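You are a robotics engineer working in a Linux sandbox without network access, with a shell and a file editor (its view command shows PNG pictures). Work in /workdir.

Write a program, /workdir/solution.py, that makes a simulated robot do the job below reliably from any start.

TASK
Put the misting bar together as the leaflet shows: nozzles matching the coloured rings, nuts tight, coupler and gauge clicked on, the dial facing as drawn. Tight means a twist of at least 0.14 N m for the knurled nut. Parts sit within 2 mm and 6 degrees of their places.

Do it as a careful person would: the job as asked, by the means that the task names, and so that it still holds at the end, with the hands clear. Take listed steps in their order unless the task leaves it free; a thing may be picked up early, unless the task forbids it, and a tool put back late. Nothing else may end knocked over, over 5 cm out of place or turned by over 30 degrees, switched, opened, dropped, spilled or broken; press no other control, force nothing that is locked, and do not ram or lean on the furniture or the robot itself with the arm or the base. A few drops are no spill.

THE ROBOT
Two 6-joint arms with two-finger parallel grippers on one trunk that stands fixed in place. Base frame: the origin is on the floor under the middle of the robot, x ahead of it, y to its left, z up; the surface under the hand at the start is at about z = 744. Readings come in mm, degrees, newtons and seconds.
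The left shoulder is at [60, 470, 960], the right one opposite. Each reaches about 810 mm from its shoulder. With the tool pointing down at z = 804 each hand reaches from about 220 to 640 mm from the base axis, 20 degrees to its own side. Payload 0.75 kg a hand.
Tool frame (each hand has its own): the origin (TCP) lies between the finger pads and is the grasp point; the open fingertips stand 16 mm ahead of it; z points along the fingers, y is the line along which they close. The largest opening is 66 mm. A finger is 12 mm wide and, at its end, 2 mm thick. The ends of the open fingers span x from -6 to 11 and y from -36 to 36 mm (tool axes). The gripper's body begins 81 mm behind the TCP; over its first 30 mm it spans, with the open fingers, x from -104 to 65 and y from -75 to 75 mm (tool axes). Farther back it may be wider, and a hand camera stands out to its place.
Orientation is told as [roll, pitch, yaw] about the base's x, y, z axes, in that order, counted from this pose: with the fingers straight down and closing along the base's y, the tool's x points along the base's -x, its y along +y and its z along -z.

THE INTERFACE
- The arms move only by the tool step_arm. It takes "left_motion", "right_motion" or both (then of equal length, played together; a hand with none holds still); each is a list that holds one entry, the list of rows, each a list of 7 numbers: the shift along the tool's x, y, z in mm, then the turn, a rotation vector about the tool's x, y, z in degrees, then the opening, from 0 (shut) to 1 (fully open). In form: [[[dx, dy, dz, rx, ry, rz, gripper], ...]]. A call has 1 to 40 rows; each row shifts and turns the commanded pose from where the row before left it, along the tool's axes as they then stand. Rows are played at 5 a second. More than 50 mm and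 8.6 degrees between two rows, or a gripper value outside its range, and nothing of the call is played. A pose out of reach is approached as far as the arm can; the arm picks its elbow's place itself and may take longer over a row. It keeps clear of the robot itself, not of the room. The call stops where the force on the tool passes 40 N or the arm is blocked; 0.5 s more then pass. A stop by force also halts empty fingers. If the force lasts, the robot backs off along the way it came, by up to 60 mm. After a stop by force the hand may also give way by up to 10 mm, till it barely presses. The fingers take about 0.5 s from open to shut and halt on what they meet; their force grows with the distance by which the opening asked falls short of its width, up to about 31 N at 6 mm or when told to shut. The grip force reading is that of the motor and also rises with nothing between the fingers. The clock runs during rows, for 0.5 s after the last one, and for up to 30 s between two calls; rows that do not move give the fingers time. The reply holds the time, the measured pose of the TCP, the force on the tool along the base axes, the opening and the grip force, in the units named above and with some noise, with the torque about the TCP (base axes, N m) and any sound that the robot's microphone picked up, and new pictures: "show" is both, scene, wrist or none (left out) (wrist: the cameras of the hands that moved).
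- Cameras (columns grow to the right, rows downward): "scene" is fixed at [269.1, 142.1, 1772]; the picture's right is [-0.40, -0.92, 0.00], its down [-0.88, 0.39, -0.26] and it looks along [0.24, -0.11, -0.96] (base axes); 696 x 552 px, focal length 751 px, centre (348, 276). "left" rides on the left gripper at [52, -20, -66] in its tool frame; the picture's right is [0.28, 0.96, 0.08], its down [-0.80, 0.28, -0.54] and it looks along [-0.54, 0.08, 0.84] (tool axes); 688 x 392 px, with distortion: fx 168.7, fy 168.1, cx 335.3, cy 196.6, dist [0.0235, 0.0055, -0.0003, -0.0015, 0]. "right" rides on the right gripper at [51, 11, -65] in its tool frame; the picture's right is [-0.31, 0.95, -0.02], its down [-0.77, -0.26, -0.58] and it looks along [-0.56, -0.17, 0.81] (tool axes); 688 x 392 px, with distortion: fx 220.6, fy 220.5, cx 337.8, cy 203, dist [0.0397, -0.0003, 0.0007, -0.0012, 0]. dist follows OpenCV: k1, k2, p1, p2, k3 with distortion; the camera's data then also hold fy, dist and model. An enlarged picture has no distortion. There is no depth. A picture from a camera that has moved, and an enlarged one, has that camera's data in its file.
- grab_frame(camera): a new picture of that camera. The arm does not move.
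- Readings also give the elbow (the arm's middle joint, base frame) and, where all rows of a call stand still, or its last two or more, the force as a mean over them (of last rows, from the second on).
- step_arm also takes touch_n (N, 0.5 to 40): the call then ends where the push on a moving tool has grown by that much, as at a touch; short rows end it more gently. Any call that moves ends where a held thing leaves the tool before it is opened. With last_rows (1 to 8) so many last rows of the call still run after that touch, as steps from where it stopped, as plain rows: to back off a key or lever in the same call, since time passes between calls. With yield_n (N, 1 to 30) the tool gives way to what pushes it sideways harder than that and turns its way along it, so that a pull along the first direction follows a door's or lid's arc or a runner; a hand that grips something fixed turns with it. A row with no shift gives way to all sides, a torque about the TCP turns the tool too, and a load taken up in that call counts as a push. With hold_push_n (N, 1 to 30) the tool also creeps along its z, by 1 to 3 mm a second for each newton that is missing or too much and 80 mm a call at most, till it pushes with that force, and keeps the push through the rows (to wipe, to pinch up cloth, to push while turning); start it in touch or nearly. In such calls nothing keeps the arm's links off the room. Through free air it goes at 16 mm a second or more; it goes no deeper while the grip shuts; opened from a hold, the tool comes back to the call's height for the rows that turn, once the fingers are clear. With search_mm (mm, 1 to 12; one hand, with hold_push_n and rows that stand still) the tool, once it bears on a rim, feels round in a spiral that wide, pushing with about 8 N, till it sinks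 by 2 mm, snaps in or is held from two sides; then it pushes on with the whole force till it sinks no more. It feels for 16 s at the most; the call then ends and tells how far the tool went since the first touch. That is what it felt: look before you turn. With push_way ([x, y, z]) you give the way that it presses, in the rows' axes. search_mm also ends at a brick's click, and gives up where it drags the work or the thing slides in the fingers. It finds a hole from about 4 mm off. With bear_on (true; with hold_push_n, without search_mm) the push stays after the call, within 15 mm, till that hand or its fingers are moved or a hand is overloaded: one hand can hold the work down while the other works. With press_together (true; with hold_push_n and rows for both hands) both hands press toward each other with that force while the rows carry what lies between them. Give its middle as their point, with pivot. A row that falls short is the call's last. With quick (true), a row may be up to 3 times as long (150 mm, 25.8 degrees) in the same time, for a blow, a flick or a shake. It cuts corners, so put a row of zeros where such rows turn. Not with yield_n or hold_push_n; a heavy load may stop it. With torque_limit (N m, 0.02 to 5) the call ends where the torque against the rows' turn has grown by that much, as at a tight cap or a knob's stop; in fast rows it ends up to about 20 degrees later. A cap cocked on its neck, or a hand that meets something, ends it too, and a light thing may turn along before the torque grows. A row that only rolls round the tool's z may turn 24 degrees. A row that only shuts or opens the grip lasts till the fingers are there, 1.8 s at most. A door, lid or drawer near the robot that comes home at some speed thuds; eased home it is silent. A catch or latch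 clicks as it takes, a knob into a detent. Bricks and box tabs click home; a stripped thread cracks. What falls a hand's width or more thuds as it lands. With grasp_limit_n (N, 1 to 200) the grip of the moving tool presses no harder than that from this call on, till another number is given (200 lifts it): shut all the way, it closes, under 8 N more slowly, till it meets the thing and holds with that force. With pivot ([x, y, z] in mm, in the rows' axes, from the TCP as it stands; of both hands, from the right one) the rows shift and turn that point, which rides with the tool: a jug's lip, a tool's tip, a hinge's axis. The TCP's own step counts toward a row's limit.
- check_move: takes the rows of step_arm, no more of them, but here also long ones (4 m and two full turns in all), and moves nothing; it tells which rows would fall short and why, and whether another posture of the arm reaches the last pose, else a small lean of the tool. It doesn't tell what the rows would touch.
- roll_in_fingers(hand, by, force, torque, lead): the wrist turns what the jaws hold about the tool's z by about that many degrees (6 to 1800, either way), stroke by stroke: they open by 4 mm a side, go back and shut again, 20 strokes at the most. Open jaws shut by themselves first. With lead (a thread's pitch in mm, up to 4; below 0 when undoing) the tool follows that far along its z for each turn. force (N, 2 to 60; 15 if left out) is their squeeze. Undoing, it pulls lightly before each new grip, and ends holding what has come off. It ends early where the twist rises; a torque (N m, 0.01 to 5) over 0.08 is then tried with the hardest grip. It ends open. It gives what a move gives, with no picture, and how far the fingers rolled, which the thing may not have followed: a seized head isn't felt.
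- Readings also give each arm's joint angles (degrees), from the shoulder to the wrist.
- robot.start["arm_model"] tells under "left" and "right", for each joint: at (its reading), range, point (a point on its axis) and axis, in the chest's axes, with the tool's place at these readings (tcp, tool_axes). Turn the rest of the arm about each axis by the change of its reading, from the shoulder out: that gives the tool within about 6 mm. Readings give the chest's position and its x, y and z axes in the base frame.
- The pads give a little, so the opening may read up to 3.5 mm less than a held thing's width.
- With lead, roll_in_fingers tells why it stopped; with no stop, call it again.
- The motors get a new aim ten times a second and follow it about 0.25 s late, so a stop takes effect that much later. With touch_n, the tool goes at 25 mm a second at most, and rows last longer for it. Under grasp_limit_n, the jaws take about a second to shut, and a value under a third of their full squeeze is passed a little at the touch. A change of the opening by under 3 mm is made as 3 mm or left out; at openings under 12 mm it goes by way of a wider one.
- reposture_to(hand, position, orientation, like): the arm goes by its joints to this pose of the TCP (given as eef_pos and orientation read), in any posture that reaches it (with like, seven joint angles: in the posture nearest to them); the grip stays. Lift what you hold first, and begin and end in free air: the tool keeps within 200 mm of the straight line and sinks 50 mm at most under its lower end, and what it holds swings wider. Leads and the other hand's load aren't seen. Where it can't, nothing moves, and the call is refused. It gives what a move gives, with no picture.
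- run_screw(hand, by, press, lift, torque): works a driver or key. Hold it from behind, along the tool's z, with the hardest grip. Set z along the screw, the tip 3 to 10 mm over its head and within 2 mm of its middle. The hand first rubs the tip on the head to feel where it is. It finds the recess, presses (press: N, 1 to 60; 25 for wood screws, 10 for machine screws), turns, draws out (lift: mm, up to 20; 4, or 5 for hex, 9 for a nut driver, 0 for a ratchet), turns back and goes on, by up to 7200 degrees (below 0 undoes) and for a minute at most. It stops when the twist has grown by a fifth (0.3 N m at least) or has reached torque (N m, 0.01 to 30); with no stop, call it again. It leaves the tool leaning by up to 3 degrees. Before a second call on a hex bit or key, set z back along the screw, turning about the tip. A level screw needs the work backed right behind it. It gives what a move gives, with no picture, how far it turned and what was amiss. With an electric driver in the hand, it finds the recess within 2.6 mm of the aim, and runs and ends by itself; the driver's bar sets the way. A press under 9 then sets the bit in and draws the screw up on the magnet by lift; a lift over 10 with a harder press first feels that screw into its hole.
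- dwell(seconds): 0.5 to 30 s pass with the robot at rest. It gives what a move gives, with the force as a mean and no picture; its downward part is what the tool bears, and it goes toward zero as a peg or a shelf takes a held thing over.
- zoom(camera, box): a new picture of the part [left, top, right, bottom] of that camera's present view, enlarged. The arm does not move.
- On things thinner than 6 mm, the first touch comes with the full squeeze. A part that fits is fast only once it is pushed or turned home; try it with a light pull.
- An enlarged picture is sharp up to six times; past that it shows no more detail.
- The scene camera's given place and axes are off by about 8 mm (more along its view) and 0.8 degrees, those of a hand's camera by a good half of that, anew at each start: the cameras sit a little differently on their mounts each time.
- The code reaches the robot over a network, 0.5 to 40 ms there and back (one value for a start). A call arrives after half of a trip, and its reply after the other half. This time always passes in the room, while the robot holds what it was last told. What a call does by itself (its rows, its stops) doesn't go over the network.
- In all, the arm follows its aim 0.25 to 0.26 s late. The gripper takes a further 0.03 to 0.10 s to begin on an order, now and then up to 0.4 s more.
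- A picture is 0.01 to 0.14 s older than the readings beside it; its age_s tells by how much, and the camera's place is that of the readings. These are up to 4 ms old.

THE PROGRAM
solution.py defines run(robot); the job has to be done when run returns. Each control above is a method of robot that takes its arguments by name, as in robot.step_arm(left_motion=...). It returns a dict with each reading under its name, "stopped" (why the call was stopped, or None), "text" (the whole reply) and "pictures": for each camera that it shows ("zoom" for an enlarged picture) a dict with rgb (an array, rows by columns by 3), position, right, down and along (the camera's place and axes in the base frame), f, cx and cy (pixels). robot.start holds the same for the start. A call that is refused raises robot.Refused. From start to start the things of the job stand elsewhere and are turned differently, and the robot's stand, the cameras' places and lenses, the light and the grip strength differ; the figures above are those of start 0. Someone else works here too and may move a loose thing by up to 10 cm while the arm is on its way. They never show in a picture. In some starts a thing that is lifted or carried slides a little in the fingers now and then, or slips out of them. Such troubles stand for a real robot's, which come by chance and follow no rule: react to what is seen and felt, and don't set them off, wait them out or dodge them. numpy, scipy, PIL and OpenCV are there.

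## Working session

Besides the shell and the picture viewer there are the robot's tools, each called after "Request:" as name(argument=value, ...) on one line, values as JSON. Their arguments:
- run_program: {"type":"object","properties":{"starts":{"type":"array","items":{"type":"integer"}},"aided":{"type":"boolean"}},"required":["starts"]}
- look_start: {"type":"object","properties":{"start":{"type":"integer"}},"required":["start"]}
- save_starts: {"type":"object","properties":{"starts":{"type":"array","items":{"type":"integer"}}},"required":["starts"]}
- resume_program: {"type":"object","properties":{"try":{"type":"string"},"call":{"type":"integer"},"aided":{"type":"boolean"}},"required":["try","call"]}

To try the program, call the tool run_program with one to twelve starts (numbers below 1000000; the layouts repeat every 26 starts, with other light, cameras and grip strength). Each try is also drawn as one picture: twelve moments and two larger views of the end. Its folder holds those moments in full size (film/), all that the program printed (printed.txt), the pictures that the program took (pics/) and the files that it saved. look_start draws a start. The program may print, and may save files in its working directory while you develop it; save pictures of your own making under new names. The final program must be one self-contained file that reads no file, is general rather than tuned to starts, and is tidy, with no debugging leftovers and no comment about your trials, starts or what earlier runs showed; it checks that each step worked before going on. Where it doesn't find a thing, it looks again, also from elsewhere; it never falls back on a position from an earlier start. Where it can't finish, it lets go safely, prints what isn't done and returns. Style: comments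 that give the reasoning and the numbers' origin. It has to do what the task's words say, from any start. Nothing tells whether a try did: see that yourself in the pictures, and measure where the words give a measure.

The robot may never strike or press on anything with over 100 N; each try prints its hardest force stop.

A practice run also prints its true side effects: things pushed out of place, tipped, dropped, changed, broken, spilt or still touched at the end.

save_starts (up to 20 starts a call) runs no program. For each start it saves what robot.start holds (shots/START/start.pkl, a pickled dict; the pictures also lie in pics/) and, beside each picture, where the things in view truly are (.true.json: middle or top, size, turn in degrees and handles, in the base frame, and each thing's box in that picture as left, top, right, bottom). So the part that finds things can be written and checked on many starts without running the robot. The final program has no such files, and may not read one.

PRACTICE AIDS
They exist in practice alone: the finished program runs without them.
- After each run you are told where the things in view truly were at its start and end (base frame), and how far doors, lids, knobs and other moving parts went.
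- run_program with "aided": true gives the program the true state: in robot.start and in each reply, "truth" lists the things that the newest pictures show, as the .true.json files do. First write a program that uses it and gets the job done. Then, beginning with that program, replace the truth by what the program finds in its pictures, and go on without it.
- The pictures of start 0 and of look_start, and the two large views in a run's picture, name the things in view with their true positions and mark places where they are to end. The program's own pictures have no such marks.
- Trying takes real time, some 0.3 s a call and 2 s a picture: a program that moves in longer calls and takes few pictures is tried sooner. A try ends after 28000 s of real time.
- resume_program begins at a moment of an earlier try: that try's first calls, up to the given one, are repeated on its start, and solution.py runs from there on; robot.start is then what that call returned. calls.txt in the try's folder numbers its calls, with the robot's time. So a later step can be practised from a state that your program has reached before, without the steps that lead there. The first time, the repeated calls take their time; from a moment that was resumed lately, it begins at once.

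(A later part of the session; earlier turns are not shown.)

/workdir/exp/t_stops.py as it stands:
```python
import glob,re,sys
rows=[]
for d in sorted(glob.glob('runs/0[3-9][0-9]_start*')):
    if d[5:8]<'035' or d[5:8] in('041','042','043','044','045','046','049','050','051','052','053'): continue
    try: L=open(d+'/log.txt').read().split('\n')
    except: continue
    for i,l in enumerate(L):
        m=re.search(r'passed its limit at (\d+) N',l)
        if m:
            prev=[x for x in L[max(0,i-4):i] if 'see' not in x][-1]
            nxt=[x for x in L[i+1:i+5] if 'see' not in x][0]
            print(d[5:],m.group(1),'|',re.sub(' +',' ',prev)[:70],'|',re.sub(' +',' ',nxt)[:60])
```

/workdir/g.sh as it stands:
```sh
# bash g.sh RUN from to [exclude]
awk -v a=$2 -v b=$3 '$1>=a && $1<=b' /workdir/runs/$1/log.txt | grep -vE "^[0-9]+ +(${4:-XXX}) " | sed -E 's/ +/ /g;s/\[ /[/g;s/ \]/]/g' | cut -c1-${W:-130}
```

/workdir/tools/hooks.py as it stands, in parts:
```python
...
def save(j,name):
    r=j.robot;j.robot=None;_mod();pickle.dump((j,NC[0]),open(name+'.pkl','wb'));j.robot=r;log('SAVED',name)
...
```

Request:
run_program(starts=[78,82,58,60,62,63,67,87,64,66,68,71])

```text
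start 78: the program ran to its end; ended at 1969 s after 937 calls; force stops 1, the hardest at 40 N; side effects: none; picture: runs/057_start78/film.png
truly, at the start (base frame, mm): misting bar middle [484.0, -5.0, 772.0], turned -95.0 degrees; strainer middle [353.0, 374.0, 758.0], turned -83.0 degrees; red nozzle middle [325.0, 15.0, 749.0], turned 150.0 degrees; strainer middle [533.0, 295.0, 758.0], turned 46.0 degrees; yellow nozzle middle [533.0, -284.0, 749.0], turned -91.0 degrees; strainer middle [560.0, 11.0, 758.0], turned 168.0 degrees; green nozzle middle [280.0, 203.0, 749.0], turned 146.0 degrees; strainer middle [268.0, 79.0, 758.0], turned -40.0 degrees; green nozzle middle [552.0, -132.0, 749.0], turned -84.0 degrees; strainer middle [367.0, -26.0, 758.0], turned 142.0 degrees; yellow nozzle middle [267.0, 7.0, 749.0], turned -11.0 degrees; knurled nut middle [259.0, -120.0, 750.0], turned 142.0 degrees; knurled nut middle [352.0, -149.0, 750.0], turned 23.0 degrees; knurled nut middle [393.0, -357.0, 750.0], turned -175.0 degrees; knurled nut middle [315.0, -297.0, 750.0], turned -49.0 degrees; knurled nut middle [431.0, 241.0, 750.0], turned 136.0 degrees
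truly, at the end (base frame, mm): misting bar middle [478.0, -10.0, 772.0], turned -98.0 degrees; red nozzle middle [495.0, 109.0, 822.0], turned 90.0 degrees; yellow nozzle middle [461.0, -128.0, 822.0], turned 136.0 degrees; green nozzle middle [478.0, -10.0, 822.0], turned -123.0 degrees; green nozzle middle [469.0, -69.0, 822.0], turned -154.0 degrees; yellow nozzle middle [486.0, 49.0, 822.0], turned 111.0 degrees; knurled nut middle [487.0, 50.0, 808.0], turned 168.0 degrees; knurled nut middle [461.0, -128.0, 808.0], turned -91.0 degrees; knurled nut middle [470.0, -69.0, 808.0], turned -175.0 degrees; knurled nut middle [478.0, -10.0, 808.0], turned -110.0 degrees; knurled nut middle [495.0, 109.0, 808.0], turned 49.0 degrees; hose coupler middle [505.0, 176.0, 809.0], turned 5.0 degrees; pressure gauge middle [452.0, -196.0, 820.0], turned -99.0 degrees; strainer holder middle [354.0, 163.0, 750.0], turned -94.0 degrees
The misting bar is assembled.

start 82: the program ran to its end; ended at 2182 s after 1108 calls; force stops 0; side effects: none; picture: runs/057_start82/film.png
truly, at the start (base frame, mm): misting bar middle [530.0, -32.0, 764.0], turned -91.0 degrees; strainer middle [444.0, -81.0, 751.0], turned 97.0 degrees; red nozzle middle [503.0, -343.0, 742.0], turned 63.0 degrees; strainer middle [437.0, 241.0, 751.0], turned -63.0 degrees; yellow nozzle middle [376.0, -95.0, 742.0], turned 174.0 degrees; strainer middle [586.0, 197.0, 751.0], turned 161.0 degrees; green nozzle middle [418.0, -196.0, 742.0], turned 143.0 degrees; strainer middle [360.0, 221.0, 751.0], turned 90.0 degrees; green nozzle middle [460.0, 160.0, 742.0], turned 24.0 degrees; strainer middle [289.0, -100.0, 751.0], turned 35.0 degrees; yellow nozzle middle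 [352.0, 60.0, 742.0], turned -117.0 degrees; knurled nut middle [621.0, -125.0, 743.0], turned -129.0 degrees; knurled nut middle [377.0, -142.0, 743.0], turned 35.0 degrees; knurled nut middle [387.0, -375.0, 743.0], turned -139.0 degrees; knurled nut middle [325.0, -440.0, 743.0], turned 94.0 degrees; knurled nut middle [403.0, -287.0, 743.0], turned 166.0 degrees
truly, at the end (base frame, mm): misting bar middle [505.0, -32.0, 764.0], turned -82.0 degrees; red nozzle middle [488.0, 86.0, 815.0], turned 31.0 degrees; yellow nozzle middle [521.0, -151.0, 815.0], turned 170.0 degrees; green nozzle middle [513.0, -91.0, 815.0], turned -168.0 degrees; green nozzle middle [505.0, -32.0, 815.0], turned -14.0 degrees; yellow nozzle middle [496.0, 27.0, 815.0], turned -143.0 degrees; knurled nut middle [505.0, -32.0, 801.0], turned -115.0 degrees; knurled nut middle [489.0, 87.0, 801.0], turned 27.0 degrees; knurled nut middle [521.0, -151.0, 801.0], turned -124.0 degrees; knurled nut middle [513.0, -91.0, 801.0], turned -88.0 degrees; knurled nut middle [497.0, 27.0, 801.0], turned 163.0 degrees; hose coupler middle [480.0, 154.0, 801.0], turned 97.0 degrees; pressure gauge middle [531.0, -218.0, 813.0], turned -82.0 degrees
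The misting bar is assembled.

start 58: the program ran to its end; ended at 2056 s after 1009 calls; force stops 0; side effects: none; picture: runs/057_start58/film.png
truly, at the start (base frame, mm): misting bar middle [496.0, -49.0, 778.0], turned -108.0 degrees; strainer middle [433.0, 275.0, 765.0], turned 45.0 degrees; red nozzle middle [373.0, -141.0, 756.0], turned 180.0 degrees; strainer middle [344.0, -105.0, 765.0], turned -122.0 degrees; yellow nozzle middle [291.0, -238.0, 756.0], turned -105.0 degrees; strainer middle [271.0, 50.0, 765.0], turned -5.0 degrees; green nozzle middle [475.0, 256.0, 756.0], turned -45.0 degrees; strainer middle [647.0, 173.0, 765.0], turned -167.0 degrees; green nozzle middle [417.0, -38.0, 756.0], turned 163.0 degrees; strainer middle [564.0, 216.0, 765.0], turned 79.0 degrees; yellow nozzle middle [324.0, 151.0, 756.0], turned 68.0 degrees; knurled nut middle [444.0, -427.0, 757.0], turned 16.0 degrees; knurled nut middle [433.0, -295.0, 757.0], turned -77.0 degrees; knurled nut middle [347.0, -192.0, 757.0], turned -114.0 degrees; knurled nut middle [327.0, 50.0, 757.0], turned -175.0 degrees; knurled nut middle [678.0, -395.0, 757.0], turned -91.0 degrees
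truly, at the end (base frame, mm): misting bar middle [488.0, -52.0, 778.0], turned -106.0 degrees; red nozzle middle [521.0, 62.0, 829.0], turned 155.0 degrees; yellow nozzle middle [454.0, -167.0, 829.0], turned 159.0 degrees; green nozzle middle [487.0, -52.0, 829.0], turned -102.0 degrees; green nozzle middle [471.0, -110.0, 829.0], turned 128.0 degrees; yellow nozzle middle [504.0, 5.0, 829.0], turned 21.0 degrees; knurled nut middle [488.0, -52.0, 815.0], turned 22.0 degrees; knurled nut middle [471.0, -110.0, 815.0], turned -77.0 degrees; knurled nut middle [455.0, -168.0, 815.0], turned 157.0 degrees; knurled nut middle [521.0, 63.0, 815.0], turned 140.0 degrees; knurled nut middle [505.0, 5.0, 815.0], turned -38.0 degrees; hose coupler middle [540.0, 128.0, 816.0], turned 69.0 degrees; pressure gauge middle [436.0, -233.0, 827.0], turned -107.0 degrees
The misting bar is assembled.

start 60: the program ran to its end; ended at 2152 s after 1080 calls; force stops 0; side effects: none; picture: runs/057_start60/film.png
truly, at the start (base frame, mm): misting bar middle [533.0, -6.0, 770.0], turned -96.0 degrees; strainer middle [335.0, 72.0, 757.0], turned -111.0 degrees; red nozzle middle [651.0, -71.0, 748.0], turned -112.0 degrees; strainer middle [398.0, 320.0, 757.0], turned -85.0 degrees; yellow nozzle middle [621.0, -271.0, 748.0], turned -84.0 degrees; strainer middle [658.0, 135.0, 757.0], turned 91.0 degrees; green nozzle middle [441.0, -213.0, 748.0], turned -5.0 degrees; strainer middle [601.0, 254.0, 757.0], turned 90.0 degrees; green nozzle middle [382.0, -146.0, 748.0], turned -73.0 degrees; strainer middle [314.0, -158.0, 757.0], turned -139.0 degrees; yellow nozzle middle [347.0, -323.0, 748.0], turned -61.0 degrees; knurled nut middle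 [629.0, 14.0, 749.0], turned 125.0 degrees; knurled nut middle [450.0, 206.0, 749.0], turned 159.0 degrees; knurled nut middle [514.0, -319.0, 749.0], turned 21.0 degrees; knurled nut middle [541.0, -270.0, 749.0], turned 162.0 degrees; knurled nut middle [616.0, -353.0, 749.0], turned -130.0 degrees
truly, at the end (base frame, mm): misting bar middle [486.0, 13.0, 770.0], turned -96.0 degrees; red nozzle middle [499.0, 131.0, 821.0], turned -171.0 degrees; yellow nozzle middle [492.0, 72.0, 821.0], turned -118.0 degrees; green nozzle middle [479.0, -47.0, 821.0], turned -66.0 degrees; green nozzle middle [486.0, 13.0, 821.0], turned 126.0 degrees; yellow nozzle middle [472.0, -106.0, 821.0], turned -139.0 degrees; knurled nut middle [493.0, 72.0, 807.0], turned 64.0 degrees; knurled nut middle [500.0, 132.0, 807.0], turned 114.0 degrees; knurled nut middle [480.0, -47.0, 807.0], turned 37.0 degrees; knurled nut middle [473.0, -107.0, 807.0], turned 122.0 degrees; knurled nut middle [486.0, 13.0, 807.0], turned 49.0 degrees; hose coupler middle [507.0, 200.0, 808.0], turned 114.0 degrees; pressure gauge middle [465.0, -174.0, 819.0], turned -96.0 degrees
The misting bar is assembled.

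start 62: the program ran to its end; ended at 1791 s after 832 calls; force stops 0; side effects: none; picture: runs/057_start62/film.png
truly, at the start (base frame, mm): misting bar middle [502.0, 208.0, 778.0], turned -97.0 degrees; strainer middle [573.0, 98.0, 765.0], turned 158.0 degrees; red nozzle middle [411.0, -71.0, 756.0], turned 128.0 degrees; strainer middle [619.0, 327.0, 765.0], turned 74.0 degrees; yellow nozzle middle [450.0, -170.0, 756.0], turned 69.0 degrees; strainer middle [331.0, 328.0, 765.0], turned 169.0 degrees; green nozzle middle [394.0, 93.0, 756.0], turned 121.0 degrees; strainer middle [499.0, 518.0, 765.0], turned 32.0 degrees; green nozzle middle [382.0, 60.0, 756.0], turned 146.0 degrees; strainer middle [305.0, 258.0, 765.0], turned 143.0 degrees; yellow nozzle middle [337.0, 124.0, 756.0], turned -100.0 degrees; knurled nut middle [380.0, -177.0, 757.0], turned 16.0 degrees; knurled nut middle [596.0, 62.0, 757.0], turned -87.0 degrees; knurled nut middle [278.0, 18.0, 757.0], turned 29.0 degrees; knurled nut middle [596.0, 268.0, 757.0], turned -73.0 degrees; knurled nut middle [582.0, 407.0, 757.0], turned -84.0 degrees
truly, at the end (base frame, mm): misting bar middle [484.0, 203.0, 788.0], turned -88.0 degrees; red nozzle middle [492.0, 324.0, 837.0], turned 103.0 degrees; yellow nozzle middle [500.0, 84.0, 837.0], turned 153.0 degrees; green nozzle middle [496.0, 204.0, 837.0], turned -4.0 degrees; green nozzle middle [498.0, 144.0, 837.0], turned 62.0 degrees; yellow nozzle middle [494.0, 264.0, 837.0], turned 177.0 degrees; knurled nut middle [496.0, 84.0, 824.0], turned 83.0 degrees; knurled nut middle [494.0, 144.0, 824.0], turned -92.0 degrees; knurled nut middle [488.0, 324.0, 824.0], turned -54.0 degrees; knurled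 nut middle [492.0, 204.0, 824.0], turned -164.0 degrees; knurled nut middle [490.0, 264.0, 824.0], turned -167.0 degrees; hose coupler middle [486.0, 392.0, 824.0], turned 122.0 degrees; pressure gauge middle [501.0, 16.0, 835.0], turned -92.0 degrees; strainer holder middle [414.0, 411.0, 756.0], turned -97.0 degrees; clementine middle [381.0, -713.0, 776.0], turned -102.0 degrees; clementine middle [448.0, -717.0, 776.0], turned -140.0 degrees
The misting bar is assembled.

start 63: the program ran to its end; ended at 2033 s after 1011 calls; force stops 0; side effects: none; picture: runs/057_start63/film.png
truly, at the start (base frame, mm): misting bar middle [514.0, -76.0, 770.0], turned -102.0 degrees; strainer middle [354.0, -57.0, 757.0], turned 24.0 degrees; red nozzle middle [567.0, -302.0, 748.0], turned -141.0 degrees; strainer middle [412.0, 229.0, 757.0], turned 36.0 degrees; yellow nozzle middle [297.0, 68.0, 748.0], turned -52.0 degrees; strainer middle [589.0, 179.0, 757.0], turned 89.0 degrees; green nozzle middle [563.0, -474.0, 748.0], turned 28.0 degrees; strainer middle [651.0, 171.0, 757.0], turned 57.0 degrees; green nozzle middle [329.0, -311.0, 748.0], turned 101.0 degrees; strainer middle [323.0, 105.0, 757.0], turned -120.0 degrees; yellow nozzle middle [641.0, -345.0, 748.0], turned 180.0 degrees; knurled nut middle [393.0, -184.0, 749.0], turned 138.0 degrees; knurled nut middle [474.0, 172.0, 749.0], turned 124.0 degrees; knurled nut middle [406.0, -250.0, 749.0], turned -125.0 degrees; knurled nut middle [411.0, -548.0, 749.0], turned 171.0 degrees; knurled nut middle [451.0, -387.0, 749.0], turned 104.0 degrees
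truly, at the end (base frame, mm): misting bar middle [504.0, -87.0, 770.0], turned -103.0 degrees; red nozzle middle [530.0, 30.0, 821.0], turned 163.0 degrees; yellow nozzle middle [477.0, -204.0, 821.0], turned 155.0 degrees; green nozzle middle [503.0, -87.0, 821.0], turned 46.0 degrees; green nozzle middle [490.0, -146.0, 821.0], turned -12.0 degrees; yellow nozzle middle [517.0, -29.0, 821.0], turned -130.0 degrees; knurled nut middle [477.0, -204.0, 807.0], turned 46.0 degrees; knurled nut middle [531.0, 30.0, 807.0], turned 110.0 degrees; knurled nut middle [490.0, -146.0, 807.0], turned 141.0 degrees; knurled nut middle [518.0, -29.0, 807.0], turned -173.0 degrees; knurled nut middle [504.0, -87.0, 807.0], turned 92.0 degrees; hose coupler middle [547.0, 96.0, 808.0], turned 90.0 degrees; pressure gauge middle [461.0, -270.0, 819.0], turned -103.0 degrees
The misting bar is assembled.

start 67: the program ran to its end; ended at 1928 s after 972 calls; force stops 1, the hardest at 41 N; side effects: none; picture: runs/057_start67/film.png
truly, at the start (base frame, mm): misting bar middle [585.0, 147.0, 779.0], turned 94.0 degrees; strainer middle [557.0, 388.0, 765.0], turned -86.0 degrees; red nozzle middle [365.0, 428.0, 756.0], turned -33.0 degrees; strainer middle [362.0, 338.0, 765.0], turned 74.0 degrees; yellow nozzle middle [408.0, -232.0, 756.0], turned 31.0 degrees; strainer middle [422.0, 111.0, 765.0], turned 78.0 degrees; green nozzle middle [327.0, 185.0, 756.0], turned -125.0 degrees; strainer middle [490.0, 280.0, 765.0], turned -98.0 degrees; green nozzle middle [478.0, 88.0, 756.0], turned 23.0 degrees; strainer middle [418.0, 31.0, 765.0], turned 156.0 degrees; yellow nozzle middle [437.0, -89.0, 756.0], turned 48.0 degrees; knurled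 nut middle [361.0, 22.0, 757.0], turned 55.0 degrees; knurled nut middle [581.0, -156.0, 757.0], turned 178.0 degrees; knurled nut middle [453.0, -152.0, 757.0], turned -176.0 degrees; knurled nut middle [381.0, 124.0, 757.0], turned 24.0 degrees; knurled nut middle [294.0, 48.0, 757.0], turned 138.0 degrees
truly, at the end (base frame, mm): misting bar middle [536.0, 202.0, 779.0], turned 97.0 degrees; red nozzle middle [550.0, 83.0, 829.0], turned -138.0 degrees; yellow nozzle middle [522.0, 320.0, 829.0], turned 13.0 degrees; green nozzle middle [529.0, 261.0, 829.0], turned -131.0 degrees; green nozzle middle [536.0, 202.0, 829.0], turned 15.0 degrees; yellow nozzle middle [543.0, 142.0, 829.0], turned 49.0 degrees; knurled nut middle [536.0, 202.0, 816.0], turned 134.0 degrees; knurled nut middle [551.0, 83.0, 816.0], turned 167.0 degrees; knurled nut middle [543.0, 142.0, 816.0], turned -131.0 degrees; knurled nut middle [529.0, 262.0, 816.0], turned -31.0 degrees; knurled nut middle [522.0, 321.0, 816.0], turned 99.0 degrees; hose coupler middle [559.0, 15.0, 816.0], turned 174.0 degrees; pressure gauge middle [514.0, 389.0, 827.0], turned 96.0 degrees; strainer holder middle [439.0, 272.0, 757.0], turned -92.0 degrees
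The misting bar is assembled.

start 87: the program ran to its end; ended at 2050 s after 1008 calls; force stops 0; side effects: none; picture: runs/057_start87/film.png
truly, at the start (base frame, mm): misting bar middle [535.0, 148.0, 774.0], turned -94.0 degrees; strainer middle [361.0, 304.0, 760.0], turned -1.0 degrees; red nozzle middle [398.0, 99.0, 751.0], turned 145.0 degrees; strainer middle [386.0, 145.0, 760.0], turned -38.0 degrees; yellow nozzle middle [314.0, 131.0, 751.0], turned 8.0 degrees; strainer middle [617.0, 220.0, 760.0], turned 140.0 degrees; green nozzle middle [637.0, -40.0, 751.0], turned 99.0 degrees; strainer middle [629.0, 151.0, 760.0], turned 95.0 degrees; green nozzle middle [440.0, 83.0, 751.0], turned -19.0 degrees; strainer middle [460.0, 226.0, 760.0], turned -84.0 degrees; yellow nozzle middle [342.0, 257.0, 751.0], turned 152.0 degrees; knurled nut middle [411.0, -97.0, 753.0], turned -93.0 degrees; knurled nut middle [396.0, -193.0, 753.0], turned -2.0 degrees; knurled nut middle [496.0, -197.0, 753.0], turned 4.0 degrees; knurled nut middle [361.0, -32.0, 753.0], turned -72.0 degrees; knurled nut middle [264.0, -97.0, 753.0], turned 149.0 degrees
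truly, at the end (base frame, mm): misting bar middle [509.0, 156.0, 774.0], turned -93.0 degrees; yellow nozzle middle [504.0, 36.0, 824.0], turned -34.0 degrees; knurled nut middle [512.0, 216.0, 811.0], turned -92.0 degrees; knurled nut middle [503.0, 36.0, 811.0], turned 57.0 degrees; knurled nut middle [506.0, 96.0, 811.0], turned -153.0 degrees; hose coupler middle [518.0, 344.0, 811.0], turned 151.0 degrees; pressure gauge middle [500.0, -32.0, 822.0], turned -94.0 degrees; strainer holder middle [417.0, 307.0, 752.0], turned -94.0 degrees; clementine middle [378.0, -780.0, 772.0], turned -103.0 degrees
The misting bar is assembled.

start 64: the program ran to its end; ended at 2138 s after 1064 calls; force stops 0; side effects: none; picture: runs/057_start64/film.png
truly, at the start (base frame, mm): misting bar middle [544.0, 101.0, 768.0], turned -83.0 degrees; strainer middle [467.0, 43.0, 754.0], turned 28.0 degrees; red nozzle middle [401.0, 21.0, 745.0], turned 4.0 degrees; strainer middle [537.0, 340.0, 754.0], turned -93.0 degrees; yellow nozzle middle [367.0, 170.0, 745.0], turned -85.0 degrees; green nozzle middle [592.0, -217.0, 745.0], turned 140.0 degrees; strainer middle [451.0, -15.0, 754.0], turned 159.0 degrees; green nozzle middle [531.0, -200.0, 745.0], turned -164.0 degrees; strainer middle [369.0, 124.0, 754.0], turned 149.0 degrees; yellow nozzle middle [483.0, -301.0, 745.0], turned 89.0 degrees; knurled nut middle [335.0, -343.0, 746.0], turned -72.0 degrees; knurled nut middle [356.0, -11.0, 746.0], turned -120.0 degrees; knurled nut middle [681.0, -203.0, 746.0], turned 72.0 degrees; knurled nut middle [703.0, -144.0, 746.0], turned 94.0 degrees; knurled nut middle [306.0, -193.0, 746.0], turned -9.0 degrees; hose coupler middle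 [334.0, 88.0, 749.0], turned -62.0 degrees
truly, at the end (base frame, mm): misting bar middle [538.0, 102.0, 768.0], turned -82.0 degrees; red nozzle middle [521.0, 220.0, 818.0], turned 12.0 degrees; yellow nozzle middle [529.0, 161.0, 818.0], turned -115.0 degrees; green nozzle middle [546.0, 43.0, 818.0], turned 111.0 degrees; green nozzle middle [537.0, 102.0, 818.0], turned 160.0 degrees; yellow nozzle middle [554.0, -17.0, 818.0], turned 43.0 degrees; knurled nut middle [538.0, 102.0, 804.0], turned 50.0 degrees; knurled nut middle [529.0, 161.0, 804.0], turned -92.0 degrees; knurled nut middle [554.0, -17.0, 804.0], turned 88.0 degrees; knurled nut middle [546.0, 42.0, 804.0], turned 85.0 degrees; knurled nut middle [521.0, 220.0, 804.0], turned -2.0 degrees; hose coupler middle [512.0, 288.0, 805.0], turned -149.0 degrees; pressure gauge middle [564.0, -85.0, 816.0], turned -81.0 degrees; strainer holder middle [432.0, 219.0, 746.0], turned -89.0 degrees
The misting bar is assembled.

start 66: the program ran to its end; ended at 1938 s after 922 calls; force stops 0; side effects: none; picture: runs/057_start66/film.png
truly, at the start (base frame, mm): misting bar middle [479.0, -33.0, 766.0], turned -72.0 degrees; strainer middle [317.0, -149.0, 753.0], turned 35.0 degrees; red nozzle middle [315.0, -45.0, 744.0], turned -10.0 degrees; strainer middle [524.0, 342.0, 753.0], turned 19.0 degrees; yellow nozzle middle [589.0, 131.0, 744.0], turned 120.0 degrees; strainer middle [269.0, 132.0, 753.0], turned 71.0 degrees; green nozzle middle [321.0, -3.0, 744.0], turned 85.0 degrees; strainer middle [246.0, 312.0, 753.0], turned -134.0 degrees; green nozzle middle [362.0, -20.0, 744.0], turned -135.0 degrees; strainer middle [242.0, 216.0, 753.0], turned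 39.0 degrees; yellow nozzle middle [431.0, -303.0, 744.0], turned 73.0 degrees; knurled nut middle [312.0, -264.0, 745.0], turned -10.0 degrees; knurled nut middle [375.0, -235.0, 745.0], turned 142.0 degrees; knurled nut middle [483.0, -363.0, 745.0], turned -126.0 degrees; knurled nut middle [378.0, -120.0, 745.0], turned -124.0 degrees; knurled nut middle [610.0, -114.0, 745.0], turned 112.0 degrees
truly, at the end (base frame, mm): misting bar middle [470.0, -39.0, 766.0], turned -72.0 degrees; red nozzle middle [433.0, 75.0, 817.0], turned -48.0 degrees; yellow nozzle middle [451.0, 18.0, 817.0], turned 41.0 degrees; green nozzle middle [488.0, -96.0, 817.0], turned 61.0 degrees; green nozzle middle [470.0, -39.0, 817.0], turned -93.0 degrees; yellow nozzle middle [507.0, -153.0, 817.0], turned 70.0 degrees; knurled nut middle [508.0, -153.0, 803.0], turned -102.0 degrees; knurled nut middle [470.0, -39.0, 803.0], turned 147.0 degrees; knurled nut middle [489.0, -96.0, 803.0], turned -64.0 degrees; knurled nut middle [433.0, 75.0, 803.0], turned -64.0 degrees; knurled nut middle [452.0, 18.0, 803.0], turned 141.0 degrees; hose coupler middle [412.0, 140.0, 803.0], turned 48.0 degrees; pressure gauge middle [529.0, -218.0, 815.0], turned -73.0 degrees
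The misting bar is assembled.

start 68: the program ran to its end; ended at 2143 s after 1102 calls; force stops 0; side effects: none; picture: runs/057_start68/film.png
truly, at the start (base frame, mm): misting bar middle [521.0, 53.0, 777.0], turned -89.0 degrees; strainer middle [602.0, 152.0, 763.0], turned -100.0 degrees; red nozzle middle [437.0, -167.0, 754.0], turned 133.0 degrees; strainer middle [485.0, 329.0, 763.0], turned 2.0 degrees; yellow nozzle middle [481.0, -288.0, 754.0], turned -59.0 degrees; strainer middle [402.0, -24.0, 763.0], turned 64.0 degrees; green nozzle middle [366.0, -6.0, 754.0], turned 5.0 degrees; strainer middle [338.0, -118.0, 763.0], turned -75.0 degrees; green nozzle middle [608.0, -158.0, 754.0], turned -139.0 degrees; strainer middle [661.0, -37.0, 763.0], turned 6.0 degrees; yellow nozzle middle [311.0, 4.0, 754.0], turned 129.0 degrees; knurled nut middle [371.0, -250.0, 756.0], turned 98.0 degrees; knurled nut middle [306.0, -328.0, 756.0], turned -93.0 degrees; knurled nut middle [431.0, 194.0, 756.0], turned 75.0 degrees; knurled nut middle [595.0, -350.0, 756.0], turned 98.0 degrees; knurled nut middle [374.0, -80.0, 756.0], turned -95.0 degrees
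truly, at the end (base frame, mm): misting bar middle [525.0, 53.0, 777.0], turned -93.0 degrees; red nozzle middle [531.0, 173.0, 827.0], turned 174.0 degrees; yellow nozzle middle [519.0, -66.0, 827.0], turned -34.0 degrees; green nozzle middle [524.0, 53.0, 827.0], turned -37.0 degrees; green nozzle middle [521.0, -7.0, 827.0], turned -153.0 degrees; yellow nozzle middle [528.0, 113.0, 827.0], turned 93.0 degrees; knurled nut middle [522.0, -7.0, 814.0], turned 82.0 degrees; knurled nut middle [519.0, -67.0, 814.0], turned 174.0 degrees; knurled nut middle [532.0, 173.0, 814.0], turned -14.0 degrees; knurled nut middle [525.0, 53.0, 814.0], turned 99.0 degrees; knurled nut middle [528.0, 113.0, 814.0], turned -124.0 degrees; hose coupler middle [535.0, 241.0, 814.0], turned 67.0 degrees; pressure gauge middle [515.0, -135.0, 825.0], turned -93.0 degrees; strainer holder middle [378.0, 167.0, 755.0], turned -88.0 degrees
The misting bar is assembled.

start 71: the program ran to its end; ended at 2228 s after 1150 calls; force stops 1, the hardest at 48 N; side effects: none; picture: runs/057_start71/film.png
truly, at the start (base frame, mm): misting bar middle [544.0, 29.0, 771.0], turned -101.0 degrees; strainer middle [287.0, 278.0, 758.0], turned 127.0 degrees; red nozzle middle [313.0, 118.0, 749.0], turned 109.0 degrees; strainer middle [373.0, -76.0, 758.0], turned -31.0 degrees; yellow nozzle middle [298.0, 176.0, 749.0], turned -128.0 degrees; strainer middle [414.0, -88.0, 758.0], turned -159.0 degrees; green nozzle middle [316.0, -136.0, 749.0], turned 45.0 degrees; strainer middle [341.0, 140.0, 758.0], turned 107.0 degrees; green nozzle middle [450.0, -295.0, 749.0], turned 6.0 degrees; strainer middle [520.0, 250.0, 758.0], turned 103.0 degrees; yellow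 nozzle middle [355.0, -236.0, 749.0], turned -148.0 degrees; knurled nut middle [432.0, 24.0, 750.0], turned -90.0 degrees; knurled nut middle [639.0, -299.0, 750.0], turned -73.0 degrees; knurled nut middle [380.0, -158.0, 750.0], turned 39.0 degrees; knurled nut middle [307.0, -221.0, 750.0], turned 1.0 degrees; knurled nut middle [440.0, -216.0, 750.0], turned 78.0 degrees
truly, at the end (base frame, mm): misting bar middle [552.0, 26.0, 771.0], turned -118.0 degrees; red nozzle middle [607.0, 131.0, 822.0], turned 29.0 degrees; yellow nozzle middle [579.0, 79.0, 822.0], turned 173.0 degrees; green nozzle middle [551.0, 25.0, 822.0], turned 41.0 degrees; green nozzle middle [523.0, -28.0, 822.0], turned -23.0 degrees; yellow nozzle middle [496.0, -81.0, 822.0], turned 150.0 degrees; knurled nut middle [607.0, 132.0, 808.0], turned -153.0 degrees; knurled nut middle [524.0, -28.0, 808.0], turned -20.0 degrees; knurled nut middle [579.0, 79.0, 808.0], turned -6.0 degrees; knurled nut middle [496.0, -81.0, 808.0], turned -54.0 degrees; knurled nut middle [552.0, 26.0, 808.0], turned 124.0 degrees; hose coupler middle [639.0, 192.0, 809.0], turned 119.0 degrees; pressure gauge middle [464.0, -141.0, 820.0], turned -118.0 degrees; strainer holder middle [409.0, 209.0, 749.0], turned -76.0 degrees
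The misting bar is assembled.
```

```bash
cd /workdir; python3 tools/summ.py 057 420; python3 exp/t_stops.py | grep 057
```

```text
== 057_start58 strokes 43 2:0.39 2:0.30 2:0.35 4:0.29 2:0.27
7 gone gauge [500.2 -379.2 759.] ; 208 unseated strainer 120 ; 212 reseated strainer 120 ; 963 snap@22 ; 994 dial -1.00 206.58 214.86 ; 1004 snap@22
== 057_start60 strokes 40 5:0.27 2:0.30 2:0.28 2:0.32 5:0.42
47 inserted strainer 120 2.48 ; 72 inserted strainer 60 2.49 ; 79 gone strainer [599.3 258.7 740.8] ; 79 gone nut [449.3 210.2 740.8] ; 103 gone strainer [588.1 264.7 739.8] ; 264 gone red nozzle [326.5 -38.9 739.3] ; 396 slid nut 0.38 0.91 [0.3 0.2 -6.3 -0.4 -0.7 -4.] ; 396 seated True [0.3 0.2 -6.3 -0.4 -0.7 -4.] ; 396 ROOM a nut is out of reach 13.89 [-34.6 20.] ; 409 ROOM a nut is out of reach 8.19 [-17.3 10.] ; 
== 057_start62 strokes 20 4:0.31 5:0.32 4:0.29 5:0.31 3:0.33
131 inserted strainer 120 2.02 ; 161 gone yellow nozzle [336.1 122.8 742.4] ; 742 snap@15 ; 745 LEG gauge [588.7 -37.8] right cost 17.3 to [286.8 116.8 760.1] lean [45.9 46.3] ; 756 slid gauge 0.19 0.90 [5.1 -14.8 -5.9 -14.9 -0.2 -13.8] ; 815 dial -1.00 156.13 167.45 ; 828 snap@30
== 057_start63 strokes 40 2:0.28 2:0.30 2:0.28 5:0.43 4:0.27
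18 gone strainer [583.9 174.4 739.1] ; 156 gone green nozzle [553.1 -480.4 739.3] ; 721 landed 1 [-2.4 -1.7 -0.7 -0.5 0.6 0.2] ; 937 snap@22 ; 971 dial -1.00 42.27 190.06 ; 982 slid bar 0.36 0.95 [-3.6 -2.1 0. 0. 0. -1.1] ; 998 dial -1.00 194.06 199.59 ; 1007 snap@15
== 057_start64 strokes 44 2:0.29 2:0.27 2:0.33 2:0.30 3:0.58
79 inserted strainer -60 2.40 ; 231 unseated red nozzle -120 ; 239 reseated red nozzle -120 ; 960 inserted coupler -188 11.60 ; 961 draw [1.3 -0.1 -7.3 -0.3 0.3 0.5] [-4.1 4.1 7.7] ; 962 draw [1.3 -0.1 -7.4 -0.4 0.5 0.7] [-2. 1. 4.6] ; 963 draw [1.1 0.1 -7.6 -0.3 0.6 0.7] [1.6 1.5 0.5] ; 964 draw [0.2 -0.1 -7.8 -0.3 0.8 0.6] [4.6 0.4 -1.6] ; 965 draw [-0.2 0.2 -8.1 -0.1 0.8 0.5] [0. 0. -0.4] ; 966 draw [-0.2 0.2 -8.1
== 057_start66 strokes 30 6:0.23 5:0.49 2:0.28 3:0.29 2:0.27
852 snap@26 ; 868 slid gauge 0.83 1.00 [0.1 2.6 0.1 -1.8 0.9 -1.9] ; 906 dial -1.00 164.84 171.95 ; 918 snap@30
== 057_start67 strokes 33 2:0.33 2:0.33 5:0.31 2:0.29 2:0.32
313 gone nut [382.8 125.8 745.6] ; 417 ROOM a nut can't be turned 17.76 [-20. 34.6] ; 495 ROOM a nut can't be turned 13.53 [-20. 34.6] ; 902 snap@22 ; 958 dial 1.00 34.11 166.53 ; 968 snap@22
== 057_start68 strokes 46 3:0.30 4:0.62 5:0.29 2:0.33 4:0.40
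7 gone strainer [657.8 -29.6 745.1] ; 102 inserted strainer -60 2.96 ; 1041 snap@22 ; 1089 dial -1.00 182.36 193.82 ; 1098 snap@15
== 057_start71 strokes 53 3:0.31 2:0.44 3:0.31 2:0.52 2:0.29
1085 snap@26 ; 1136 dial -1.00 176.71 192.34 ; 1146 snap@22
== 057_start78 strokes 31 6:0.26 2:0.29 2:0.31 3:0.28 2:0.28
102 BLOCKED stopped in row 7 (left hand): the force on the tool passed its limit at 40 N ['advance', 'bring', 'insert', 'sink', 'nudge'] ; 108 gone coupler [591.2 115.5 754.7] ; 108 gone red nozzle [326.8 13.2 742.2] ; 108 gone yellow nozzle [268.4 5.9 742.2] ; 108 gone green nozzle [553.3 -133.3 742.2] ; 108 gone strainer [561.2 9.9 742.2] ; 108 gone nut [260.3 -121. 742.2] ; 108 gone nut [353.9 -149.9 742.2] ; 109 
== 057_start82 strokes 44 3:0.29 2:0.28 6:0.48 3:0.28 2:0.27
159 inserted strainer 0 2.59 ; 260 unseated strainer 120 ; 284 reseated strainer 120 ; 953 landed 1 [3.2 0.9 0.3 0.1 -0.7 0.1] ; 989 inserted coupler -188 11.74 ; 990 draw [1.1 -0.2 -7.7 0.1 0.6 0.7] [-1.8 4. 7.1] ; 991 draw [1.1 -0.2 -7.7 0.1 0.6 0.7] [0. 2.7 4.7] ; 992 draw [0.9 -0.1 -8. 0.1 0.7 0.8] [3.2 1. 1.4] ; 993 draw [0.1 -0.3 -8.7 0.3 0.8 0.8] [3.6 -0.8 0.4] ; 994 draw [0. -0.2 -8.8 0.3 0.8 0.8] [-0.9 0.1 -
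== 057_start87 strokes 33 4:0.28 6:0.41 2:0.27 2:0.31 2:0.29
24 gone nut [496.3 -196.8 743.8] ; 131 inserted strainer 0 2.25 ; 160 inserted strainer 120 2.85 ; 889 snap@26 ; 892 ROOM a gauge is out of reach 10.40 [-17.3 -10.] ; 908 ROOM a gauge is out of reach 8.83 [-17.3 10.] ; 920 LEG gauge [639.6 56.6] left cost 18.2 to [271.8 -63.2 756.5] lean [35.8 35.] ; 934 slid gauge 0.53 0.76 [-1.1 4.1 0.1 -2.6 -0.4 -4.] ; 995 dial -1.00 180.30 198.60 ; 1004 snap@15
057_start67 41 | 885 press 30 [ 1.9 0.5 26.2] [-2.9 3.6 -0.4] | 891 land right [ 9.7 4. -34.8 0.6 -0.4 1.1] [ 2.3 -0.3 5.5] 
057_start71 48 | 1067 press 30 [-7.4 4.4 23.7] [1.6 2.8 0.1] | 1073 land left [ 10.5 -3.2 -35. -0.2 -0.5 -2.6] [ 3.3 -0.3 6
057_start78 40 | 101 sink [-0. 0.3 3.7 -0.3 0.3 -0. ] [ 1.6 -1.4 4.1] [-0.7 -1. 2. ] | 102 BLOCKED stopped in row 7 (left hand): the force on the t
057_start78 40 | 102 TEXT step_arm stopped in row 7 (left hand): the force on the tool  | 106 LEG strainer [483.9 55.5] left cost 0.7 to -120 lean [90
```

```bash
cd /workdir && W=130 bash g.sh 057_start62 0 9999 | grep -E "stroke|nip|press|SAVED|TEXT|slid|ROOM" | awk '$1>380' | cut -c1-90 | sed -E 's/TEXT step_arm //; s/stopped in row ([0-9]+) .*/stop \1/' | tr '\n' ';'
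```

```text
401 SAVED p25;409 stroke -120 left 335 nut 63.65 bar [495.7 204.6] -97.40;422 stroke -120 left 335 nut 61.65 bar [495.1 204.3] -97.44;435 stroke -120 left 335 nut 59.90 bar [493.9 203.9] -96.85;448 stroke -120 left 340 nut 57.94 bar [493.1 203.8] -96.65;449 stop 13;453 nip 0.13 0.21 0.24 0.31;463 stroke -60 left 335 nut 63.71 bar [492.3 204.3] -96.37;476 stroke -60 left 335 nut 61.77 bar [492.1 204.1] -96.25;489 stroke -60 left 335 nut 59.83 bar [491.9 204.] -96.28;502 stroke -60 left 335 nut 57.98 bar [492.7 204.] -96.46;503 stop 15;508 nip 0.13 0.23 0.21 0.22 0.32;518 stroke 0 left 335 nut 63.49 bar [491.9 204.3] -96.34;531 stroke 0 left 335 nut 61.65 bar [492.3 204.4] -96.27;544 stroke 0 left 335 nut 59.73 bar [492.4 204.6] -96.32;557 stroke 0 left 335 nut 57.99 bar [492.7 204.6] -96.37;558 stop 14;562 nip 0.17 0.15 0.20 0.29;572 stroke 60 left 335 nut 63.64 bar [489.6 206.4] -96.15;585 stroke 60 left 335 nut 61.70 bar [489.5 206.5] -96.08;598 stroke 60 left 335 nut 59.78 bar [489.4 206.5] -96.10;611 stroke 60 left 335 nut 57.97 bar [490. 206.3] -95.89;612 stop 16;617 nip 0.26 0.16 0.24 0.26 0.31;627 stroke 120 left 235 nut 63.47 bar [487.1 207.9] -97.12;640 stroke 120 left 330 nut 62.16 bar [488.4 206.2] -96.36;653 stroke 120 left 330 nut 60.30 bar [489.5 204.5] -95.87;670 stroke 120 left 225 nut 58.52 bar [491. 203.7] -95.74;671 stop 35;674 nip 0.23 0.26 0.33;677 SAVED p30;734 SAVED p31;741 press 15 [2.8 -0.4 2.6] [-0. 0.3 -0.4];742 heard: snap;745 SAVED p32;756 slid gauge 0.19 0.90 [5.1 -14.8 -5.9 -14.9 -0.2 -13.8];812 SAVED p33;823 press 15 [0.4 -2. 4.9] [0.5 -0.1 -0.3];824 press 22 [-1.8 -3.4 18.] [0.3 1.4 0.2];825 press 26 [-4.3 1.7 24.3] [0.9 2.2 -0.1];826 press 30 [-7.6 5.4 27.4] [1.5 3.4 0.1];827 press 30 [-4.9 -0.3 30.7] [3.1 4.5 0.4];828 heard: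 snap;
```

```bash
cd /workdir && ls runs/057_start62/film/; rm -f v/a.png; python3 - <<'E'
from PIL import Image
im=Image.open('/workdir/runs/057_start62/film.png');print(im.size)
w,h=im.size;im.crop((0,int(h*.58),w,h)).save('/workdir/v/a.png')
E
sed -i 's/ sink / sink | draw /' tools/summ.py; cat tools/summ.py; for s in 67 71; do W=130 bash g.sh 057_start$s 0 9999 | grep -E "press|snap|limit at" | cut -c1-70 | tr '\n' ';'; echo; done; W=150 bash g.sh 057_start78 92 112 | cut -c1-140
```

```text
00_0s.png
01_47s.png
02_99s.png
03_158s.png
04_252s.png
05_398s.png
06_630s.png
07_784s.png
08_967s.png
09_1202s.png
10_1492s.png
11_1791s.png
(1280, 1000)
"""python3 tools/summ.py RUNPREFIX : only the unusual events of each log"""
import sys,glob,re,numpy as np
num=lambda s:[float(x) for x in re.findall(r'-?\d+\.?\d*',s)]
for d in sorted(glob.glob(f'/workdir/runs/{sys.argv[1]}*')):
    out=[];st=0;nips=[]
    for l in open(d+'/log.txt'):
        l=re.sub(r' +',' ',l.strip()).replace('[ ','[').replace(' ]',']');w=l.split()
        if len(w)<2: continue
        k=w[1];v=num(l)
        if k=='took' and -3.5<v[-2]-v[-1]<0.5: continue
        if k=='inserted' and -1.5<v[-1]<2: continue
        if k=='seated' and 'True' in l and max(map(abs,v[1:4]))<1.5: continue
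        if k=='landed' and v[1]==0 and np.hypot(v[2],v[3])<2.8: continue
        if k=='landed' and np.hypot(v[2],v[3])<2.8: continue
        if k=='LEG' and float(re.search(r'cost (\S+)',l)[1])<17: continue
        if k=='stroke': st+=1;continue
        if k=='nip': nips.append('%d:%.2f'%(len(v)-1,max(v[1:])));continue
        if k=='press': last=l;continue
        if k=='TEXT' and l.endswith(('heard: snap','heard: snap |')): out.append(w[0]+' snap@'+(last.split()[2] if 'last' in dir() else '?'));continue
        if k=='TEXT' and ('stopped in row' in l and 'heard' not in l or 'short by 0.0 mm' in l): continue
        if k=='rims' and v[1]>1.5*v[2]: continue
        if k in('see','land','sink','SAVED') or k=='landed' and v[1]==0: continue
        l=l.replace('; the commanded pose is now the measured one','').replace(' (the readings are from after the stop)','')
        out.append(l[:150])
    print('==',d.split('/')[-1],'strokes',st,*nips);print(' ; '.join(out)[:int(sys.argv[2]) if len(sys.argv)>2 else 1500])
882 press 15 [-1.4 -1.4 2.9] [0.4 0.3 -0.6];883 press 22 [-0.5 -2.6 16.4] [-0.9 1.5 -0.3];884 press 26 [-4.5 -6. 21.9] [-2.1 2.8 -0.2];885 press 30 [1.9 0.5 26.2] [-2.9 3.6 -0.4];886 TEXT step_arm stopped in row 8 (right hand): the force on the tool;900 press 15 [-6.3 -4.6 2.] [0.6 -0.2 -0.1];901 press 22 [-3.4 -6. 16.1] [-1.1 1.1 -0.2];902 TEXT step_arm heard: snap;966 press 15 [-2.3 0.4 7.1] [0.1 0.1 0.3];967 press 22 [-3. -0.7 17.7] [0.1 0.8 0.7];968 TEXT step_arm heard: snap;
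1063 press 15 [-7.3 4.7 0.8] [-0.1 -0.4 -0.1];1064 press 22 [-9.8 4.6 16.4] [0.6 0.8 -0.1];1065 press 26 [-8.4 4.7 22.7] [1.2 2. 0.];1066 press 30 [-7. 4.5 27.7] [1.4 2.9 -0.1];1067 press 30 [-7.4 4.4 23.7] [1.6 2.8 0.1];1068 TEXT step_arm stopped in row 7 (left hand): the force on the tool;1082 press 15 [-0.2 2.5 1.1] [-0.2 0.2 0.4];1083 press 22 [1.4 2. 17.1] [0.9 1.6 0.2];1084 press 26 [-6. 3.9 24.1] [1.3 2.2 0.2];1085 TEXT step_arm heard: snap;1144 press 15 [2.2 1.1 3.9] [0.4 0.1 -0.5];1145 press 22 [-2.8 -3.6 17.] [0.2 0.4 -0.2];1146 TEXT step_arm heard: snap;
92 see left bar0.97/290 gau0.93/77 yel0.91/70 str0.93/69 nut1.00/135 nut1.00/121 nut0.96/75
93 see left str0.84/56
93 land left [-0.7 -1.6 -27.3 -0.2 -1.1 0.] [-0. -0.7 4.] 56.98
94 land left [0.4 -1.6 -10.6 -0.2 -0.4 -0.1] [0. -2.9 3.] 59.44
95 land left [0.4 -0.7 -1.2 -0.3 -0.7 -0.1] [0.5 -3.5 5.6] 59.34
95 land left [0.4 -0.7 -1.2 -0.3 -0.7 -0.1] [0.5 -3.5 5.6] 59.34
95 landed 0 [0.4 -0.7 -1.2 -0.3 -0.7 -0.1]
96 sink [-0.3 -0.3 24.8 0.2 0.6 0.] [0.7 -3. 5.5] [0.4 -0.7 2.3]
97 sink [-0.4 0.2 19.3 0. 0.5 -0.1] [2.4 -1.5 6.5] [-7.3 4.3 1.6]
98 sink [0.8 -0.7 18.1 -0.2 0.2 -0.1] [1.4 -0.7 3.2] [1.2 -1. 2.3]
99 sink [0. 0.1 10.8 -0.2 0.3 -0.] [1.6 -1.1 6.] [3. -1.3 2.]
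100 sink [0. 0.2 8.3 -0.2 0.3 -0.1] [1.6 -1.2 4.] [0.8 -0.2 2.1]
101 sink [-0. 0.3 3.7 -0.3 0.3 -0.] [1.6 -1.4 4.1] [-0.7 -1. 2.]
102 TEXT step_arm stopped in row 7 (left hand): the force on the tool passed its limit at 40 N (the readings are from after the stop); the c
102 BLOCKED stopped in row 7 (left hand): the force on the tool passed its limit at 40 N (the readings are from after the stop); the command
106 LEG strainer [483.9 55.5] left cost 0.7 to -120 lean [90. 25.]
108 see left bar0.93/244 lea0.97/55 gau0.51/160 cou0.28/100
108 gone coupler [591.2 115.5 754.7]
108 see left red0.13/81
108 gone red nozzle [326.8 13.2 742.2]
108 see left yel0.16/89
108 gone yellow nozzle [268.4 5.9 742.2]
108 see left gre0.28/47
108 gone green nozzle [553.3 -133.3 742.2]
108 see left yel0.55/70 str0.22/67
108 gone strainer [561.2 9.9 742.2]
108 see left nut0.40/129
108 gone nut [260.3 -121. 742.2]
108 see left nut0.34/117
108 gone nut [353.9 -149.9 742.2]
108 see left str0.00/28 +str0.97/66 str0.97/68 +cou0.90/124 cou0.84/123 +red1.00/79 red1.00/79 +yel0.98/86 yel0.98/86 +nut1.00/128 nut1.00/1
109 slid strainer 0.67 0.89 [0. -0.1 0.2 -0.1 -0.8 -0.1]
109 see left str0.89/57
109 land left [-2.5 1.1 -26.6 0.4 -0.8 -0.] [1.6 0.6 3.5] 69.55
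110 land left [-0.4 -2.6 -10.6 0.2 -0.2 -0.1] [1.1 -1.9 2.2] 72.34
111 land left [-0.2 -1.7 -2.4 -0. -0.3 -0.1] [0.8 -3.6 3.5] 72.48
112 land left [-0.2 -0.6 -0.6 -0. -0.3 -0.1] [0.5 -4.2 2.9] 72.36
112 landed 0 [-0.2 -0.6 -0.6 -0. -0.3 -0.1]
```

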